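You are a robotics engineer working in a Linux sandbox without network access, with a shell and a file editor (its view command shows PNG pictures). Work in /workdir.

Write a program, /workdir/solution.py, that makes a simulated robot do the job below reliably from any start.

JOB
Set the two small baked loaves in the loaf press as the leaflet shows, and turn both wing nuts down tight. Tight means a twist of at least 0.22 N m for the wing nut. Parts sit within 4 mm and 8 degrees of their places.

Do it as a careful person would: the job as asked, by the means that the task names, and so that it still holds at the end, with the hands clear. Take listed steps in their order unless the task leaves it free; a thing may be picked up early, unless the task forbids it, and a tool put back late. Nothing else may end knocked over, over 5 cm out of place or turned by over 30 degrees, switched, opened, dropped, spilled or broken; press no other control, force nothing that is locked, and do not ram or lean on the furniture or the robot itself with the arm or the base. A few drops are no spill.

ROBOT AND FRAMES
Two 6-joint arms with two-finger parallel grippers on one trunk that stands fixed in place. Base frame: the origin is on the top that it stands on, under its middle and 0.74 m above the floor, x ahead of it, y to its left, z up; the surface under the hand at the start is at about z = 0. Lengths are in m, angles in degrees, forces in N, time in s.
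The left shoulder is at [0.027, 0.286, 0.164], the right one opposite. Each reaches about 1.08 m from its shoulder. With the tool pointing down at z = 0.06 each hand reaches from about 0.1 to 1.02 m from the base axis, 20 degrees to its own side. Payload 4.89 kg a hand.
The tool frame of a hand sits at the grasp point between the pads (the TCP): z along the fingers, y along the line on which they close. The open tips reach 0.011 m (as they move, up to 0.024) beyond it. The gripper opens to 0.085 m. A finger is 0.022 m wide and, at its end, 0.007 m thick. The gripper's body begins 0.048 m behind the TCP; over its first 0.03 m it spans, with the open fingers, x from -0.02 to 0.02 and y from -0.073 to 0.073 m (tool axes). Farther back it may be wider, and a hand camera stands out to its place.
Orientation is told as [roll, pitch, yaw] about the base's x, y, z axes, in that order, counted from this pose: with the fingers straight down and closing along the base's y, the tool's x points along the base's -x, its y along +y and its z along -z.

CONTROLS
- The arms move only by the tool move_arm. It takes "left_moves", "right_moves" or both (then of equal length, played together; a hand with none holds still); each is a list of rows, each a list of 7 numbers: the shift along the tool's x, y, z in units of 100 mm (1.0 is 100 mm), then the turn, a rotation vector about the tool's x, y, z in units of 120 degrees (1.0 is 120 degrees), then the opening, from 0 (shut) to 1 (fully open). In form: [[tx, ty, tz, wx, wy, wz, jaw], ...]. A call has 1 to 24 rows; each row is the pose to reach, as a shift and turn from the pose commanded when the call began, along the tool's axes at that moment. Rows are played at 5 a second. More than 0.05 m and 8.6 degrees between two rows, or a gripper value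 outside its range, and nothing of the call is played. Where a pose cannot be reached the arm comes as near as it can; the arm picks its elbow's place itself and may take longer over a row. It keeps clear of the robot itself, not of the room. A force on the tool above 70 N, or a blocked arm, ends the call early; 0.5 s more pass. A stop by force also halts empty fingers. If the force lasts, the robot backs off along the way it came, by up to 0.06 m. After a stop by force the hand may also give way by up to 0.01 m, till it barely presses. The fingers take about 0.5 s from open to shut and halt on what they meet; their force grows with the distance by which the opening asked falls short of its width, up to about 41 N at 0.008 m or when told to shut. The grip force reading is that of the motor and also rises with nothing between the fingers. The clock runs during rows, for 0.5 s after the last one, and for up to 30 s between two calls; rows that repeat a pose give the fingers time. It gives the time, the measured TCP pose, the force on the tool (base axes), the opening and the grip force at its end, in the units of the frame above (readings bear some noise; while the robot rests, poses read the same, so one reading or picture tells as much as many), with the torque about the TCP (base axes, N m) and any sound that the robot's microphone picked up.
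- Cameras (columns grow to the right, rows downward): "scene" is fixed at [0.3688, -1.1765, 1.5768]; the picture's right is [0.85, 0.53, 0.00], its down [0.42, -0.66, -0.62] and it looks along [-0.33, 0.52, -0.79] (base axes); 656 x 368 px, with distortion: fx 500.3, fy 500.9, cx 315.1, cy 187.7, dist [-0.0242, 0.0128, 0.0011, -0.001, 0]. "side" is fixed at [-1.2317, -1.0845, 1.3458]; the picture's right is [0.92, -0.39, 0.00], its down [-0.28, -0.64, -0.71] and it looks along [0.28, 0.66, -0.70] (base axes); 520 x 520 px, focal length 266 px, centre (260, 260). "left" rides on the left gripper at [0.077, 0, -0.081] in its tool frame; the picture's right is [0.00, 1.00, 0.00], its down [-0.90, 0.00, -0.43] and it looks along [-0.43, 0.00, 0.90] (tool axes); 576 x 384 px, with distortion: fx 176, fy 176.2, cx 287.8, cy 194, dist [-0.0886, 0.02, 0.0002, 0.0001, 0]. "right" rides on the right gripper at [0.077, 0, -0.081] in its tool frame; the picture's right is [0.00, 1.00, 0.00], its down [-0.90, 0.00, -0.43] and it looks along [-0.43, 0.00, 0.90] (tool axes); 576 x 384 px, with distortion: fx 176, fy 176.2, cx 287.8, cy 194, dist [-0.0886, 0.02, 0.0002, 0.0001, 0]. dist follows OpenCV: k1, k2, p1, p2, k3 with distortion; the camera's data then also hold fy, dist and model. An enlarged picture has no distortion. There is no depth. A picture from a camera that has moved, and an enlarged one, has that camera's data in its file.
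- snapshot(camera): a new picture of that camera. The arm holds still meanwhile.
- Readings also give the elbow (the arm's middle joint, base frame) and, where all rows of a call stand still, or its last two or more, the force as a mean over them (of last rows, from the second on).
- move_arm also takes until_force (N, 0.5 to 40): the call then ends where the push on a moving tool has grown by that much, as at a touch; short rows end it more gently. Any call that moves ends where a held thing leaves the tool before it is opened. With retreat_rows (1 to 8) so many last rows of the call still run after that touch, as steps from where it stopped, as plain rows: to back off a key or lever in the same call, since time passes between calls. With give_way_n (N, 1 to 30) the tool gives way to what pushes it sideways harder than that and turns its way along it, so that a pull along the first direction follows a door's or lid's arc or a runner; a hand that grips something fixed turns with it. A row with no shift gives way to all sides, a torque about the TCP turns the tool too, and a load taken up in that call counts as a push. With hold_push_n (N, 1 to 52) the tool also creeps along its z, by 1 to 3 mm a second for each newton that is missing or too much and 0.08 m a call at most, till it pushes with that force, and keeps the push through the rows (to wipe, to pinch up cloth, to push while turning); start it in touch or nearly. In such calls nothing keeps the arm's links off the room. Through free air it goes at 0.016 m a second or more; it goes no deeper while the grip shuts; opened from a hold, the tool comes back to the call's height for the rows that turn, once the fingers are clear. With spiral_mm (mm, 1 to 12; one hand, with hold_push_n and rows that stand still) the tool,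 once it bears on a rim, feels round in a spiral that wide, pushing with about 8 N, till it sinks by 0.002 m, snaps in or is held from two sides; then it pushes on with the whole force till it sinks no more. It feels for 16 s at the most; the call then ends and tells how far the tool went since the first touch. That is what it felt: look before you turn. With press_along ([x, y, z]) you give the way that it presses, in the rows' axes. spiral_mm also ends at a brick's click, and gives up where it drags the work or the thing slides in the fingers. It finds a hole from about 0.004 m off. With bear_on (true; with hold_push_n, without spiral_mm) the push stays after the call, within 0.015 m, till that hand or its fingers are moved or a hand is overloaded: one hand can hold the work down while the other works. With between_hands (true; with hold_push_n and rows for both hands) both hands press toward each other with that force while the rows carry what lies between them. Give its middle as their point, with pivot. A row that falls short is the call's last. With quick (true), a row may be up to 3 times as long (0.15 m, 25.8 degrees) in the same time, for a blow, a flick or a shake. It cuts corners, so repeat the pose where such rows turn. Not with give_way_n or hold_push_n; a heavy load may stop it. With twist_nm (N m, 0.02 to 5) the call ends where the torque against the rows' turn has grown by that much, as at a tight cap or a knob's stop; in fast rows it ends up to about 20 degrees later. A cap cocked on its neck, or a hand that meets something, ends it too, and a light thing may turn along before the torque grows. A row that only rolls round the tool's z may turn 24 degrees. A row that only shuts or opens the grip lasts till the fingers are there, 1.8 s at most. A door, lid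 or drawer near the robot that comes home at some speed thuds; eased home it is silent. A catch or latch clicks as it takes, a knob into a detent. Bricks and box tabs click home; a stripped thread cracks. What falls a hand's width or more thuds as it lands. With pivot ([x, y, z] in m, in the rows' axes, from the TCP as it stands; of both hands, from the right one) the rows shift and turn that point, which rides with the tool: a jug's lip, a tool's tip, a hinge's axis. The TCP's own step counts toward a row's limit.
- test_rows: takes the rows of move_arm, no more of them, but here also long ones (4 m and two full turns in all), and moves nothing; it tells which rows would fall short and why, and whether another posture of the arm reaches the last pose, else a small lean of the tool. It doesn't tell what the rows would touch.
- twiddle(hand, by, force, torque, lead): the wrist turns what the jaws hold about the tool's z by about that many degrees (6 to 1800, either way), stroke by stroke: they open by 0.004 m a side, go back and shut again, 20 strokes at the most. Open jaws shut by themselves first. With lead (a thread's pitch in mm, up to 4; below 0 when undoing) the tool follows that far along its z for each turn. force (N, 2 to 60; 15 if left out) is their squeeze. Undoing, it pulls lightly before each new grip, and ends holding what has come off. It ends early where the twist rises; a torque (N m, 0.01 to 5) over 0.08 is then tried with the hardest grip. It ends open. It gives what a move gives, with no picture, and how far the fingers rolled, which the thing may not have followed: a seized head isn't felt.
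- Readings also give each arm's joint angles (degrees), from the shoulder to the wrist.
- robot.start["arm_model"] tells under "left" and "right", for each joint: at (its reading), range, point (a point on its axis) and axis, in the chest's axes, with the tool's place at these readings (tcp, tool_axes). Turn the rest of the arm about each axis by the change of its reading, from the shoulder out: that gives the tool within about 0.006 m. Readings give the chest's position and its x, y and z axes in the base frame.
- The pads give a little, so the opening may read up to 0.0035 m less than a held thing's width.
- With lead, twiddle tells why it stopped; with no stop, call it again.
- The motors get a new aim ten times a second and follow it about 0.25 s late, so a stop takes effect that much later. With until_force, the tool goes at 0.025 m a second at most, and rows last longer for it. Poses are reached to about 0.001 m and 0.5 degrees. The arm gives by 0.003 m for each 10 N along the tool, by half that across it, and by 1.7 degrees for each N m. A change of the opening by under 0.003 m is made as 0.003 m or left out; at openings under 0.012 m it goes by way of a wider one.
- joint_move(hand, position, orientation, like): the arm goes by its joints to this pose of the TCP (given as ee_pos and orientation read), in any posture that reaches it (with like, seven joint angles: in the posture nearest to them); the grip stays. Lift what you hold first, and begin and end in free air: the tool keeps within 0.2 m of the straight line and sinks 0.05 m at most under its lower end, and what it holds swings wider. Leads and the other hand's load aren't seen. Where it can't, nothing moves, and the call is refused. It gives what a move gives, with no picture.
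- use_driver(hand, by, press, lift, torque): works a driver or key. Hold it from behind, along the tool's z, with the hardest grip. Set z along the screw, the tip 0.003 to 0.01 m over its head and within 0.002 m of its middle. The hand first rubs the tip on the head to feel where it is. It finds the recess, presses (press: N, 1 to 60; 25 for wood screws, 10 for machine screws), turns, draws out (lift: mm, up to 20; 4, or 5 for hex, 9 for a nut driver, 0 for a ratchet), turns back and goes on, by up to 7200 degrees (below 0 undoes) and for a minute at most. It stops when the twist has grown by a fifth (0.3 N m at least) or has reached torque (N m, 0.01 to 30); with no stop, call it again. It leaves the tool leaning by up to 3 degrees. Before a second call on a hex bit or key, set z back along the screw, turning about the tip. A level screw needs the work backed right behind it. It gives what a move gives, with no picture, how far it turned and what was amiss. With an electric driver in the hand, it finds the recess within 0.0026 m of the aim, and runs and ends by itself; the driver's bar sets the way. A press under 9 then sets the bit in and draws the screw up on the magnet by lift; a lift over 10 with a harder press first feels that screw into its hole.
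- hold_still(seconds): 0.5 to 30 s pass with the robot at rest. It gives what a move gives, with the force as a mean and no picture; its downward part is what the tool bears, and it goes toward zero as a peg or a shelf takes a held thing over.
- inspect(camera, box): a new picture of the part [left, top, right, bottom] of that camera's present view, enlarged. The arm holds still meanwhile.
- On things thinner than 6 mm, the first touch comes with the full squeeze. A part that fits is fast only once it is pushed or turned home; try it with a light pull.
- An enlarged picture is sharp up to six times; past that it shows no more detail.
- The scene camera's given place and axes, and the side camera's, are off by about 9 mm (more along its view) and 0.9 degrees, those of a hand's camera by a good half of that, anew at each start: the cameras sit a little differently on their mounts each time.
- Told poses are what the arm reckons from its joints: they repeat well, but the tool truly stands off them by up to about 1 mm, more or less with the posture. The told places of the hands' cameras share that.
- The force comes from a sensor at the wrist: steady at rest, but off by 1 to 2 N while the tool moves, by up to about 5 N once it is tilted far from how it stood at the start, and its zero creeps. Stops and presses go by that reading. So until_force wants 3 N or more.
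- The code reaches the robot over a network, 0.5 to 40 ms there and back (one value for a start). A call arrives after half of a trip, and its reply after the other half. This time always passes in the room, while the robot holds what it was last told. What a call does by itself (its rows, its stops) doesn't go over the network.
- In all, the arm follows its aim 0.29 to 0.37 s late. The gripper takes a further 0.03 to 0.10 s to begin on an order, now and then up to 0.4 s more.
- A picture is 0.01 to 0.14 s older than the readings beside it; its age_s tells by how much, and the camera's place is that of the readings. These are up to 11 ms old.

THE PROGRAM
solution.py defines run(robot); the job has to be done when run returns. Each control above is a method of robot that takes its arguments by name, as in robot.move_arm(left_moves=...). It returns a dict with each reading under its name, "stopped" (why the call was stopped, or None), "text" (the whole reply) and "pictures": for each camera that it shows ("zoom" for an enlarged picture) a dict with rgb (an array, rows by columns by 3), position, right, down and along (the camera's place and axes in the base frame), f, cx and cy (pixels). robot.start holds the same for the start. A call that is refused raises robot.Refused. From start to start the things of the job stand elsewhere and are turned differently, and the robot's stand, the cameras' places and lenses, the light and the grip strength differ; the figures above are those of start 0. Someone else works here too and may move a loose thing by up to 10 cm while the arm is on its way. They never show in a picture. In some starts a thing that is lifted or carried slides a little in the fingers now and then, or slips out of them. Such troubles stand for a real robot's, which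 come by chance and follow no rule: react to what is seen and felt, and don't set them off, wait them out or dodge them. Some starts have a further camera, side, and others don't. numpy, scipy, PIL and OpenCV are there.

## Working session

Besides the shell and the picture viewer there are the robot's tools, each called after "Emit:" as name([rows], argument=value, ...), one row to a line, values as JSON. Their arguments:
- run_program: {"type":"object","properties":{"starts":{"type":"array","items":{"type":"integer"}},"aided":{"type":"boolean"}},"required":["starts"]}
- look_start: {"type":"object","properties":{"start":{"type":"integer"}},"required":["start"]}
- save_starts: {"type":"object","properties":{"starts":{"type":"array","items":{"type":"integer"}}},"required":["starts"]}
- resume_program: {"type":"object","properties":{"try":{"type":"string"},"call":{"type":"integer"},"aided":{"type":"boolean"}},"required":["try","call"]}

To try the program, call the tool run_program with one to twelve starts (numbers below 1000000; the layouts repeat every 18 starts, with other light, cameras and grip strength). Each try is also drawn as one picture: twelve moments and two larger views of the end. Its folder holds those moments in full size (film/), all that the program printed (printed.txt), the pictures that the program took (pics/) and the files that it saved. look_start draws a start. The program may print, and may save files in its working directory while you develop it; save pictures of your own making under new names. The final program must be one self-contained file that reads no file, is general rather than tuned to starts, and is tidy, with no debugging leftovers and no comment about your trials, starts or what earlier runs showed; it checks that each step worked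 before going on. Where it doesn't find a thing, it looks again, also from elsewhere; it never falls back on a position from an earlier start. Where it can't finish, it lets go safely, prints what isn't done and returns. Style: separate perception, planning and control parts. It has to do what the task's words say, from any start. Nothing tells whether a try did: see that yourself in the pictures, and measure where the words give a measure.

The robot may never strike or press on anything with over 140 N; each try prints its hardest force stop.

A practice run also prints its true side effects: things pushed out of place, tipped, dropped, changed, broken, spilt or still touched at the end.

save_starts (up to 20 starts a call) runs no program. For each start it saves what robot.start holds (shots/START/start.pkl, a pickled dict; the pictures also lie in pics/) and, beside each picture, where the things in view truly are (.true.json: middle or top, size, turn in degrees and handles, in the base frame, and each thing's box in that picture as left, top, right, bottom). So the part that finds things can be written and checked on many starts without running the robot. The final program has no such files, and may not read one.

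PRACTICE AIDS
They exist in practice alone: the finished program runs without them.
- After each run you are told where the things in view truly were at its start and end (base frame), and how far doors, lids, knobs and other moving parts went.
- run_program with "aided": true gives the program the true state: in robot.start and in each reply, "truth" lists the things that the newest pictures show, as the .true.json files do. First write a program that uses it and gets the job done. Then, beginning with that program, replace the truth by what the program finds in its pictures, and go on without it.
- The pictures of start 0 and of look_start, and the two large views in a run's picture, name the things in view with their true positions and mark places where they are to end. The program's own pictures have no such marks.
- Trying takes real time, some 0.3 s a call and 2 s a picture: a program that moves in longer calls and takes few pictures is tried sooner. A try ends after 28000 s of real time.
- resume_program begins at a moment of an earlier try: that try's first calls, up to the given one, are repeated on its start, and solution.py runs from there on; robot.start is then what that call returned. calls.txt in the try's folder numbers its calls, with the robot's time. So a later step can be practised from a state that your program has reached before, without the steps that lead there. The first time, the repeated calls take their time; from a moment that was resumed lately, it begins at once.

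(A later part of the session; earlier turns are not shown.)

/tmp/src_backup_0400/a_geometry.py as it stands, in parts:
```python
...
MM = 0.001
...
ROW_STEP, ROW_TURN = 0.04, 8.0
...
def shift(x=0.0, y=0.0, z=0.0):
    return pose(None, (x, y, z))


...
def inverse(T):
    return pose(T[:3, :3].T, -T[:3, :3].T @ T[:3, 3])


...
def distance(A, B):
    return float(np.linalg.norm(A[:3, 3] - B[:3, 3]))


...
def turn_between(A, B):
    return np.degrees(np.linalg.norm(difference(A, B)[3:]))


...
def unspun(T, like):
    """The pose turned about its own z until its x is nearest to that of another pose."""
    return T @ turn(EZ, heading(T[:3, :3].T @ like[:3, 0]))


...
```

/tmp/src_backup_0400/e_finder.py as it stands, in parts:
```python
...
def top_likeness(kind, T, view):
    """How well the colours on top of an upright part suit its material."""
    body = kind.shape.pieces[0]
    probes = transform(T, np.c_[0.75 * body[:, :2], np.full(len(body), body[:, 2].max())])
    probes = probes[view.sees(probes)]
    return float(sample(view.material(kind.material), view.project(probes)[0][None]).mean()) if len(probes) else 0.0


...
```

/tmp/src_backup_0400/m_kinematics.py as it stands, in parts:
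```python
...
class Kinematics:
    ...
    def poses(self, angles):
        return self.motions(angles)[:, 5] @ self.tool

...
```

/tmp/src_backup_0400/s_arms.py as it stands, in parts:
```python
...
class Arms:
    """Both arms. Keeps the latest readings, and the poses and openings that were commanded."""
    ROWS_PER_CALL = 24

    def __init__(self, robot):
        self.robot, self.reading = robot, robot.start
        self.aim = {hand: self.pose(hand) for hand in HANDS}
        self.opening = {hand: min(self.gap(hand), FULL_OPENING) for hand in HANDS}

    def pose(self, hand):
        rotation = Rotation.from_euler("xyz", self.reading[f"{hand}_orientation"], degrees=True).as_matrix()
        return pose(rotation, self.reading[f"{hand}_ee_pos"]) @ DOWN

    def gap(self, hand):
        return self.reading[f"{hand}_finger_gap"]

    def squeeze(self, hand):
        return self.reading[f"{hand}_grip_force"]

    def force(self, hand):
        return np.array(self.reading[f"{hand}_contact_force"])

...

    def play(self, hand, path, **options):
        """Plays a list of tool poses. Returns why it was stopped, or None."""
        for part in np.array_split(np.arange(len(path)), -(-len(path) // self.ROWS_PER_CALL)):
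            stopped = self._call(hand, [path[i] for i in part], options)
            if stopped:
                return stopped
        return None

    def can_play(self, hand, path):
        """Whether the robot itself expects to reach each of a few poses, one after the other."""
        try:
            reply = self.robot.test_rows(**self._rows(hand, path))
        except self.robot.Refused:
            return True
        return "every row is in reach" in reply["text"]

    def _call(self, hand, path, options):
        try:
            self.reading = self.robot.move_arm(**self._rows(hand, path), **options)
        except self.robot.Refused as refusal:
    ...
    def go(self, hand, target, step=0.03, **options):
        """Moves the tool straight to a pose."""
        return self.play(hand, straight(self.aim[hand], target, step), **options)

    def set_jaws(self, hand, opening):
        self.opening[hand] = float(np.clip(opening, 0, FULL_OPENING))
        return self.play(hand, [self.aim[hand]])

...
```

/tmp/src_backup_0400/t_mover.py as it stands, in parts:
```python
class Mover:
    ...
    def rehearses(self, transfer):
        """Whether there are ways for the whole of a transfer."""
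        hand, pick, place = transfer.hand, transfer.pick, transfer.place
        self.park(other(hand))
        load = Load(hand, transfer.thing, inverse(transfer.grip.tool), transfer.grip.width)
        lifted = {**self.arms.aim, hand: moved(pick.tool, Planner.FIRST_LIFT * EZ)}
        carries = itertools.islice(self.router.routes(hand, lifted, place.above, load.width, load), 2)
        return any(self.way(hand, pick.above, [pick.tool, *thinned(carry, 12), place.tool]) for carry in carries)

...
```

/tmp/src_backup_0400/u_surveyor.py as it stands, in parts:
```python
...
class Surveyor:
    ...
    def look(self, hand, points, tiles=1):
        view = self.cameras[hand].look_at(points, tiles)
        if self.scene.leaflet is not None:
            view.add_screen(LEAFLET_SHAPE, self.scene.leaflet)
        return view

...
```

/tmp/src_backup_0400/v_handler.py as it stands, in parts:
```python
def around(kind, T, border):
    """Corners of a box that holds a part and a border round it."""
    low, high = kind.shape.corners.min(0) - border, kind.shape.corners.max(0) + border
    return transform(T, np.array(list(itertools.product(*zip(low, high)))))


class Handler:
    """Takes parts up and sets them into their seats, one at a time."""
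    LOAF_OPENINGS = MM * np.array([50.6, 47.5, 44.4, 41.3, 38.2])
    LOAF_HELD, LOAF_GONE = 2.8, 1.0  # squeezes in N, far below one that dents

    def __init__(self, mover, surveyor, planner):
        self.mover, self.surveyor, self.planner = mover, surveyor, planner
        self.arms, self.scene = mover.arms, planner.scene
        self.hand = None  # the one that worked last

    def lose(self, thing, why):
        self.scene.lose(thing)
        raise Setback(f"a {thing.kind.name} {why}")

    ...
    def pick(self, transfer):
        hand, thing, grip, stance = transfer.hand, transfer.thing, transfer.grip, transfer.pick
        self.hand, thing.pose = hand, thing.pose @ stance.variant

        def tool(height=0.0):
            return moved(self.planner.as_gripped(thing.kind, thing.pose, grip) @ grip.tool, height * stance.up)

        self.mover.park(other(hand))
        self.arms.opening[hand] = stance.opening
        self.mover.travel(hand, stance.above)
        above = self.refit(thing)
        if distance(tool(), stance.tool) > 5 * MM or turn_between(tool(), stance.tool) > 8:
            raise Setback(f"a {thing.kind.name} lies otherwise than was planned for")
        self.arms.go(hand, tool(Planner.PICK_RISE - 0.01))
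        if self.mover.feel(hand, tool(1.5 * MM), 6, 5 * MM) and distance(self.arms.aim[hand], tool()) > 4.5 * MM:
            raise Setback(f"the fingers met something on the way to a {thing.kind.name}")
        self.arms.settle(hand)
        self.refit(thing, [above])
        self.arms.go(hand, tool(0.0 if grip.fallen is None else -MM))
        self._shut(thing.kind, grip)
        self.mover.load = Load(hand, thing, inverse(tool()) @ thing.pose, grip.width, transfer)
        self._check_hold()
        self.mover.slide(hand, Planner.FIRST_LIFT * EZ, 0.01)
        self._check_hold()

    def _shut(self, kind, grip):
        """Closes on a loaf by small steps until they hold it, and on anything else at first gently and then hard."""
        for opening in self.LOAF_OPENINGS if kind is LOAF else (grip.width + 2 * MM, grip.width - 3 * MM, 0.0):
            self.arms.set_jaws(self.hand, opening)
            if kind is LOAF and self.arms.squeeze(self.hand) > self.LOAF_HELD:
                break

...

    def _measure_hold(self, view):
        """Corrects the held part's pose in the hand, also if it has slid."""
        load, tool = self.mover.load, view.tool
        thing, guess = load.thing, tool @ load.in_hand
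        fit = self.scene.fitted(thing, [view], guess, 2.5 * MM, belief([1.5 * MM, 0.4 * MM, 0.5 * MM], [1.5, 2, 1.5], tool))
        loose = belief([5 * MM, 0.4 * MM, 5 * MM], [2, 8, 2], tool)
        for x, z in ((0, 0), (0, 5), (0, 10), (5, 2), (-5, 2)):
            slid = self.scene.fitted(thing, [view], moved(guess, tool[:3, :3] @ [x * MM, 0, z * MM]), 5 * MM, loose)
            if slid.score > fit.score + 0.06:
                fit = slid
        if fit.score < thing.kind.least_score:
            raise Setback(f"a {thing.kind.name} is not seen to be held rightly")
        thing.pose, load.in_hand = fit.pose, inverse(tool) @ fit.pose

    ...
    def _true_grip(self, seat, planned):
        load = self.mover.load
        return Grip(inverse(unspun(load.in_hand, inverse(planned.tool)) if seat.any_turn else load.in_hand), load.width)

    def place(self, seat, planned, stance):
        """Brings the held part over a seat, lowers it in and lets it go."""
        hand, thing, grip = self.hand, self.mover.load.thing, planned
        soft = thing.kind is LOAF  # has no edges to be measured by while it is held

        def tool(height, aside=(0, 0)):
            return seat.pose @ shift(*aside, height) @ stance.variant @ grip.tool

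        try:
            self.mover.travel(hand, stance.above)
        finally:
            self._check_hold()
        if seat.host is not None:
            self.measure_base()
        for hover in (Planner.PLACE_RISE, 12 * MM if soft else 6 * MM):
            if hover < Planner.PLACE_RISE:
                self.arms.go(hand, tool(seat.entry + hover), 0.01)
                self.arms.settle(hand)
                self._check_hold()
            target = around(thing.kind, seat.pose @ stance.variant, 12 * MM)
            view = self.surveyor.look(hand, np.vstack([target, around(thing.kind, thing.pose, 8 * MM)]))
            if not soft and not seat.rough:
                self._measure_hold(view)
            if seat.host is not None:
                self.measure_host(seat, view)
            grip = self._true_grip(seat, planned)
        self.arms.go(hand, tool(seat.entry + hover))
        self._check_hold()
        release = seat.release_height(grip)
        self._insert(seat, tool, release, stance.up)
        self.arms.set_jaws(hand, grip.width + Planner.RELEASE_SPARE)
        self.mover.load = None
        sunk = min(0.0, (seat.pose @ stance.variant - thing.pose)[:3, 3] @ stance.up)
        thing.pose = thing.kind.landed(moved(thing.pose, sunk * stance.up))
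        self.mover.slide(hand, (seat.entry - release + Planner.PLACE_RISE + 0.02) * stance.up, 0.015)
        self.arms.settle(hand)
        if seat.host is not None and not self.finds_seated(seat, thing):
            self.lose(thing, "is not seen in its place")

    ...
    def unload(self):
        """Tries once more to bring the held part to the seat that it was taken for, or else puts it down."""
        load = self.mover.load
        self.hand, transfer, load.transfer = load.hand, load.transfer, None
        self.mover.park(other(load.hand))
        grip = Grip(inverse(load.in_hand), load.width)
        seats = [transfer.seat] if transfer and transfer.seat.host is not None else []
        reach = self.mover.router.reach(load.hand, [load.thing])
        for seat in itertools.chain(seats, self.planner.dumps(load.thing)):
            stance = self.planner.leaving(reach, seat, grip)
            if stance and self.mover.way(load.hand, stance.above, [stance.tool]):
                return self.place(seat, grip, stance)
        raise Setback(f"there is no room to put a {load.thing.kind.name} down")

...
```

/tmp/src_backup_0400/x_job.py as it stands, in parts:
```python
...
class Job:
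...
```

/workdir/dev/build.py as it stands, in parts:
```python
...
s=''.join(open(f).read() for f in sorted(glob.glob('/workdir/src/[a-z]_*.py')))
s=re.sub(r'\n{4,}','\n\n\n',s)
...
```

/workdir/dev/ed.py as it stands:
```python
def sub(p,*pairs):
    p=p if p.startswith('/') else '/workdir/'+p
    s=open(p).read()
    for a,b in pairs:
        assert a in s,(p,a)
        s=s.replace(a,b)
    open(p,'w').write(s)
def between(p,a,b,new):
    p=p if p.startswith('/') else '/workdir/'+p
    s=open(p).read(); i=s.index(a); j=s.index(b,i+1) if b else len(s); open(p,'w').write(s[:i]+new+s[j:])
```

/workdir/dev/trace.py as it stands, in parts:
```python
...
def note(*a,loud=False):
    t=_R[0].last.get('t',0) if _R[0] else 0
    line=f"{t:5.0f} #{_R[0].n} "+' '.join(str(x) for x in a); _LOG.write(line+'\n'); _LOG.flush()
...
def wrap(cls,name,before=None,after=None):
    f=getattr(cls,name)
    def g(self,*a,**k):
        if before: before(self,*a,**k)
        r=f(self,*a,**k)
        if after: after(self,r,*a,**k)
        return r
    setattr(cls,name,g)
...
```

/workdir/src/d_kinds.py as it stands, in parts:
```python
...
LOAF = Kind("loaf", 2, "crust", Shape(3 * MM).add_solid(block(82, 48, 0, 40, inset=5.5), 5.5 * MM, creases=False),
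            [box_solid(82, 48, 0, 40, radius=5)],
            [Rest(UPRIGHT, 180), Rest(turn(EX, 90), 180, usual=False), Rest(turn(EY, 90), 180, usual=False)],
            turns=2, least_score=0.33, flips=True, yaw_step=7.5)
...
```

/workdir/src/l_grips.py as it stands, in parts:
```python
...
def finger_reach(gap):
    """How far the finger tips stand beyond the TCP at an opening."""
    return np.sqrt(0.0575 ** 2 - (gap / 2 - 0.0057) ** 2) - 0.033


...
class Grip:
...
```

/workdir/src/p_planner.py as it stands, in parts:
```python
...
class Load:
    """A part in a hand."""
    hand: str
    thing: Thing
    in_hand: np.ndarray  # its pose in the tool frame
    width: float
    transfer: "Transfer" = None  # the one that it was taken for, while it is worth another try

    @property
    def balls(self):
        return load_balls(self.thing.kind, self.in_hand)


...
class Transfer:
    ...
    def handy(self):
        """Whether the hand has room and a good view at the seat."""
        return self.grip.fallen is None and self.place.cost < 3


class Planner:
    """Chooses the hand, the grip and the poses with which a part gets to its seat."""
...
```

View /tmp/s.png

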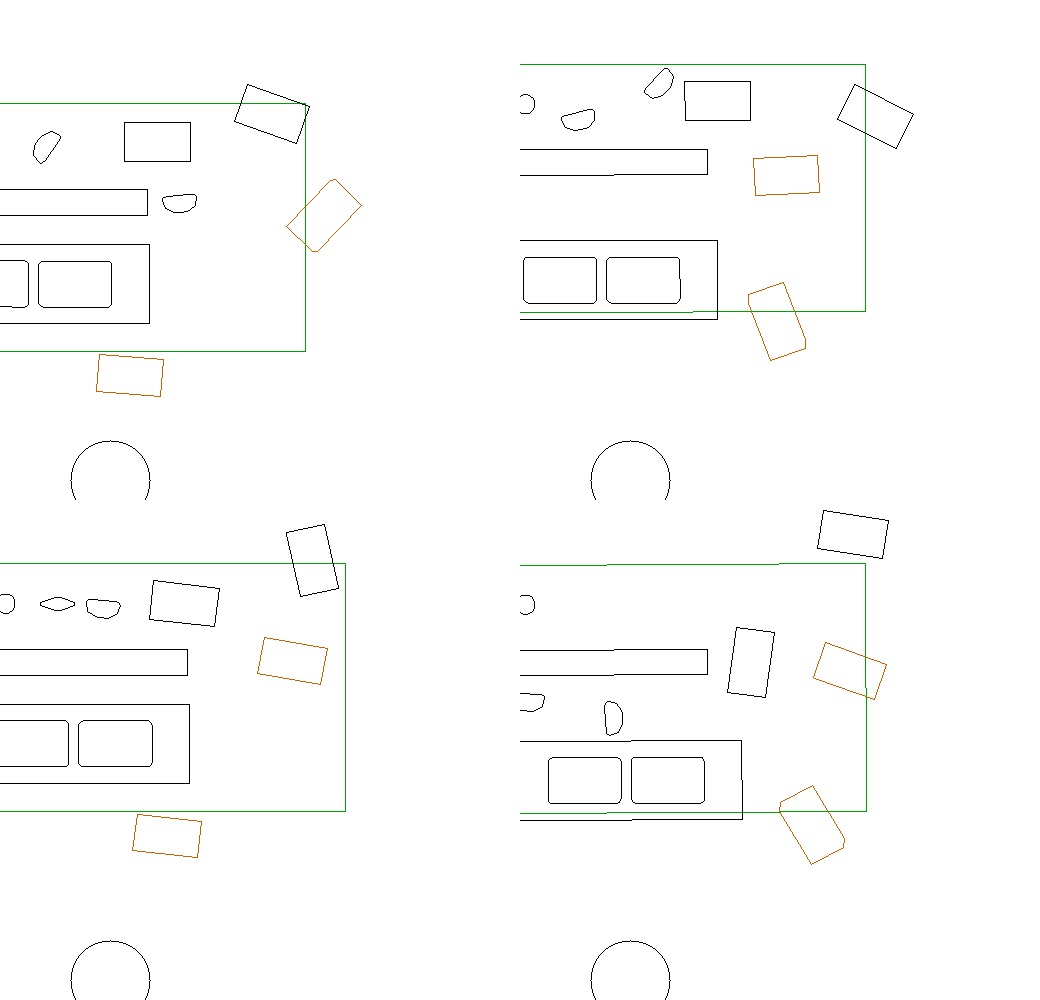

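```bash
cd /workdir && python3 - <<'E'
exec(open('dev/ed.py').read())
sub('src/p_planner.py',
('''        """Whether the hand has room and a good view at the seat."""
        return self.grip.fallen is None and self.place.cost < 3''','''        """Whether the grip is a good one, and the hand has room and a good view at the seat."""
        return self.grip.fallen is None and max(self.grip.cost, self.place.cost) < 3'''),
('''    in_hand: np.ndarray  # its pose in the tool frame
    width: float
''','''    in_hand: np.ndarray  # its pose in the tool frame
    grip: Grip           # the one that it was taken with
'''))
sub('src/t_mover.py',('inverse(transfer.grip.tool), transfer.grip.width)','inverse(transfer.grip.tool), transfer.grip)'),
('place.above, load.width, load)','place.above, load.grip.width, load)'))
between('src/s_arms.py','    def play(self','    def can_play','''    def play(self, hand, path, **options):
        """Plays a list of tool poses. Returns why it was stopped, or None.

        The robot may take a light grip for a lost one; the move then goes on.
        """
        resumptions = 0
        while path:
            calls = -(-len(path) // self.ROWS_PER_CALL)
            rows = path[:len(path) // calls]
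            stopped, done = self._call(hand, rows, options), len(rows)
            if stopped:
                resumptions += 1
                if "left the tool" not in stopped or self.opening[hand] == 0 or resumptions > self.RESUMPTIONS:
                    return stopped
                done = np.argmin([distance(T, self.aim[hand]) / ROW_STEP + turn_between(T, self.aim[hand]) / ROW_TURN for T in rows])
            path = path[done:]
        return None

''')
sub('src/s_arms.py',('    ROWS_PER_CALL = 24\n','    ROWS_PER_CALL, RESUMPTIONS = 24, 6\n'))
sub('src/v_handler.py',
('''    LOAF_OPENINGS = MM * np.array([50.6, 47.5, 44.4, 41.3, 38.2])
    LOAF_HELD, LOAF_GONE = 2.8, 1.0  # squeezes in N, far below one that dents
''',''),
('''        self.arms.go(hand, tool(0.0 if grip.fallen is None else -MM))
        self._shut(thing.kind, grip)
        self.mover.load = Load(hand, thing, inverse(tool()) @ thing.pose, grip.width, transfer)
''','''        self._shut(grip, tool(0.0 if grip.fallen is None else -MM))
        self.mover.load = Load(hand, thing, inverse(tool()) @ thing.pose, grip, transfer)
'''),
('''        soft = thing.kind is LOAF  # has no edges to be measured by while it is held
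''',''),
('12 * MM if soft else 6 * MM','12 * MM if grip.give else 6 * MM'),
('if not soft and not seat.rough:','if not seat.rough:'),
('''        return Grip(inverse(unspun(load.in_hand, inverse(planned.tool)) if seat.any_turn else load.in_hand), load.width)''',
'''        return replace(planned, tool=inverse(unspun(load.in_hand, inverse(planned.tool)) if seat.any_turn else load.in_hand))'''),
('grip.width + Planner.RELEASE_SPARE','grip.opening(Planner.RELEASE_SPARE)'),
('grip = Grip(inverse(load.in_hand), load.width)','grip = replace(load.grip, tool=inverse(load.in_hand))'),
)
between('src/v_handler.py','    def _shut','    def _measure_hold','''    def _shut(self, grip, tool):
        """Closes on a soft part just enough to hold it, and on anything else at first gently and then hard."""
        hand = self.hand
        self.arms.go(hand, tool @ shift(z=finger_reach(grip.width) - finger_reach(grip.width + grip.give)))
        if grip.give:
            self.arms.opening[hand] = grip.width
            self.arms.play(hand, [tool] * 3)
        else:
            for opening in (grip.width + 2 * MM, grip.width - 3 * MM, 0.0):
                self.arms.set_jaws(hand, opening)

    def _check_hold(self):
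        """Makes sure that the jaws are still on the part, and moves its record along with the hand."""
        load = self.mover.load
        thing = load.thing
        thing.pose = self.arms.pose(load.hand) @ load.in_hand
        if load.grip.give:
            view = self.surveyor.look(load.hand, around(thing.kind, thing.pose, 8 * MM))
            held = top_likeness(thing.kind, thing.pose, view) > -0.4
        else:
            held = abs(self.arms.gap(load.hand) - load.grip.width + MM) < 4.5 * MM
        if not held:
            self.mover.load = None
            self.lose(thing, "is not between the fingers")

''')
E
head -20 src/a_geometry.py; grep -n "load.width\|Load(" src/*.py; cat dev/build.py; cat src/w_screwing.py
```

```text
import collections
import functools
import itertools
from dataclasses import dataclass

import cv2
import numpy as np
from scipy import ndimage
from scipy.linalg import block_diag
from scipy.spatial import ConvexHull
from scipy.spatial.transform import Rotation

# ======================================================================================
# Geometry. Poses are 4 x 4 matrices, lengths are in metres and angles in degrees.
# ======================================================================================

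MM = 0.001
EX, EY, EZ = np.eye(3)
HANDS = ("left", "right")
DOWN = np.diag([-1.0, 1.0, -1.0, 1.0])  # the tool with its fingers straight down
src/t_mover.py:39:        load = Load(hand, transfer.thing, inverse(transfer.grip.tool), transfer.grip)
src/v_handler.py:50:        self.mover.load = Load(hand, thing, inverse(tool()) @ thing.pose, grip, transfer)
"""build.py [extra.py ...]: solution.py = src/* (+ recorder and extras for dev)"""
import glob,sys,re
s=''.join(open(f).read() for f in sorted(glob.glob('/workdir/src/[a-z]_*.py')))
s=re.sub(r'\n{4,}','\n\n\n',s)
if len(sys.argv)>1:
    s+='\n\n'+open('/workdir/dev/rec.py').read()
    for f in sys.argv[1:]: s+='\n\n'+open(f).read()
open('/workdir/solution.py','w').write(s); compile(s,'solution.py','exec'); print(s.count('\n'),'lines')


class Screwing:
    """Turns a wing nut down its stud in half turns, and then tight."""
    PITCH = 1.25 * MM
    DROP = 7 * MM                 # from the first thread down to the washer
    OPENING = 54 * MM
    SEATED, TIGHT = 0.12, 0.55    # N m; the second is well over what the job asks, and does not yet drag the base
    MOST_STROKES, FORK_SWEEP = 16, 87

    def __init__(self, handler, seat):
        self.handler, self.mover, self.arms = handler, handler.mover, handler.arms
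        self.seat, self.nut = seat, seat.thing
        self.seated = self.tight = False

    @property
    def axis(self):
        """The frame of the nut when it is down."""
        return self.seat.pose @ shift(z=-self.DROP)

    @property
    def height(self):
        return (inverse(self.axis) @ self.nut.pose)[2, 3]

    @property
    def yaw(self):
        return heading((inverse(self.axis) @ self.nut.pose)[:3, 0])

    def step(self):
        if self.seated:
            self._tighten()
        else:
            self._run_down()

    def _tool(self, grip, yaw):
        return self.axis @ shift(z=max(self.height, 0.0)) @ turn(EZ, yaw) @ grip.tool

    def _wings_near(self, yaw):
        return yaw + (self.yaw - yaw + 90) % 180 - 90

    def _look(self):
        """Corrects the places of the base and of the nut on its stud."""
        view = self.handler.surveyor.look(self.handler.hand, around(NUT, self.nut.pose, 25 * MM))
        self.handler.measure_host(self.seat, view)
        hold = belief([0.7 * MM, 0.7 * MM, 2 * MM], [1, 1, 15])
        guesses = [self.axis @ shift(z=self.height + rise) @ turn(EZ, self.yaw + yaw) for rise in (0, 3 * MM) for yaw in range(0, 180, 20)]
        fit = max((self.handler.scene.fitted(self.nut, [view], guess, 3 * MM, hold) for guess in guesses), key=lambda fit: fit.score)
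        if fit.score < NUT.least_score:
            raise Setback("a wing nut is not seen on its stud")
        self.nut.pose = fit.pose

    def _stand_at_wings(self, grip, opening, yaws, sweep):
        """Brings open fingers down round the nut. Returns the yaws of the tool and of the end of its free turn."""
        frame = self.axis @ shift(z=max(self.height, 0.0))
        for hand, first in self.handler.planner.turnings(frame, grip, opening, yaws, sweep)[:12]:
            self.mover.park(other(hand))
            self.handler.hand, self.arms.opening[hand] = hand, opening
            yaw = self._wings_near(first - 89)
            above = moved(self._tool(grip, yaw), 0.035 * EZ)
            if self.mover.way(hand, above, [self._tool(grip, a) for a in [yaw, *np.linspace(first, first - sweep, 4)]]):
                break
        else:
            raise Setback("no hand has room to turn a wing nut")
        self.mover.travel(hand, above)
        self.handler.measure_base()
        self._look()
        if abs(self._wings_near(yaw) - yaw) > 15:
            raise Setback("a wing nut stands otherwise than was planned for")
        yaw = self._wings_near(yaw)
        self.arms.go(hand, moved(self._tool(grip, yaw), 0.025 * EZ))
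        if self.mover.feel(hand, self._tool(grip, yaw), 6, 5 * MM):
            raise Setback("the fingers met something on the way to a wing nut")
        return yaw, first - sweep

    def _turn(self, grip, first, last, step, **options):
        yaws = np.linspace(first, last, int(np.ceil(abs(last - first) / step)) + 2)[1:]
        return self.arms.play(self.handler.hand, [self._tool(grip, yaw) for yaw in yaws], **options)

    def _leave(self):
        self.mover.slide(self.handler.hand, 0.035 * EZ)
        self.arms.settle(self.handler.hand)
        self._look()

    def _run_down(self):
        """Turns the nut by its wing tips until it meets the washer. The first strokes press it onto the thread."""
        yaw, last = self._stand_at_wings(SCREWING_GRIP, self.OPENING, range(0, 360, 15), 180)
        hand, pressed = self.handler.hand, 2 * (self.height > self.DROP - 2.5 * MM)
        for stroke in range(self.MOST_STROKES):
            self.arms.set_jaws(hand, 0.0)
            if abs(self.arms.gap(hand) - SCREWING_GRIP.width) > 4 * MM:
                raise Setback("a wing nut is not between the fingers")
            options = {"hold_push_n": 5} if stroke < pressed else {"twist_nm": self.SEATED}
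            stopped = self._turn(SCREWING_GRIP, yaw, last, 8, **options)
            lower = max(self.height - self.PITCH * (yaw - last) / 360, 0.0)
            wings = heading((inverse(self.axis) @ self.arms.pose(hand) @ inverse(SCREWING_GRIP.tool))[:3, 0])
            self.nut.pose = self.axis @ shift(z=lower) @ turn(EZ, wings)
            self.arms.set_jaws(hand, self.OPENING)
            if stopped:
                break
            yaw = last + 180
            self._turn(SCREWING_GRIP, wings, yaw, 8)
        self._leave()
        self.seated = bool(stopped) and self.height < 2 * MM
        if not self.seated:
            raise Setback("a wing nut does not come down on its washer")

    def _tighten(self):
        """Turns the nut on in small steps, with its wings between the fingers as in a fork, until it is tight."""
        yaw, last = self._stand_at_wings(FORK_GRIP, FORK_GRIP.width, (self.yaw, self.yaw + 180), self.FORK_SWEEP)
        hand = self.handler.hand
        self.arms.rest()
        zero, twist = self.arms.torque(hand)[2], 0.0
        for step in itertools.chain([24], itertools.repeat(3)):
            if twist >= self.TIGHT or yaw - step < last or self._turn(FORK_GRIP, yaw, yaw - step, 6):
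                break
            yaw, twist = yaw - step, self.arms.torque(hand)[2] - zero
        self._turn(FORK_GRIP, yaw, yaw + 18, 6)
        self._leave()
        self.tight = twist >= self.TIGHT and self.height < 2 * MM
        if not self.tight:
            self.seated = twist > self.SEATED
            raise Setback("a wing nut is not yet tight")
```

```bash
cd /workdir && sed -i 's/^from dataclasses import dataclass$/from dataclasses import dataclass, replace/' src/a_geometry.py && cat > dev/upto4.py <<'E'
_steps=Job.steps
Job.steps=lambda s:_steps(s)[:4]
Job.ROUNDS=8
wrap(Arms,'_call',after=lambda s,r,h,p,o:s.opening[h]<0.08 and s.opening[h]>0.04 and note('    call',len(p),f'ask {s.opening[h]*1e3:.1f} gap {s.gap(h)*1e3:.1f} N {s.squeeze(h)} F',s.force(h),(r or '')[-40:],s.reading.get('sound','')))
E
python3 dev/build.py dev/trace.py dev/upto4.py && python3 dev/mock.py 20 21 63 2>&1 | tail -8
```

```text
2461 lines
20  mou:l mou:l loa:r(1.6,25/30) loa:r* loa:r(1.9,30/30) pla:r pla:r spa:l spa:l(1.3,30/30) bar:l was:l was:l win:l(2.9,0/64)* win:l win:l(3.2,0/64)* win:r | rows 3224 calls 519 cpu 76
21  bas:l*[[0.047 0.016] 14] mou:l mou:l loa:r(1.8,30/30) loa:r(4.3,7/15)* loa:r(1.8,30/30) pla:r pla:r spa:l spa:l(3.1,46/45) bar:l was:l was:l win:l(2.9,0/64)* win:l win:l(3.1,0/64)* win:r | rows 3251 calls 536 cpu 77
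63  mou:l mou:l loa:r(1.7,30/30) loa:r* loa:r(1.8,30/30) pla:r pla:r spa:l spa:l(3.1,47/45) bar:l was:l was:l win:l win:l(3.3,0/64)* win:r | rows 3134 calls 500 cpu 49
```

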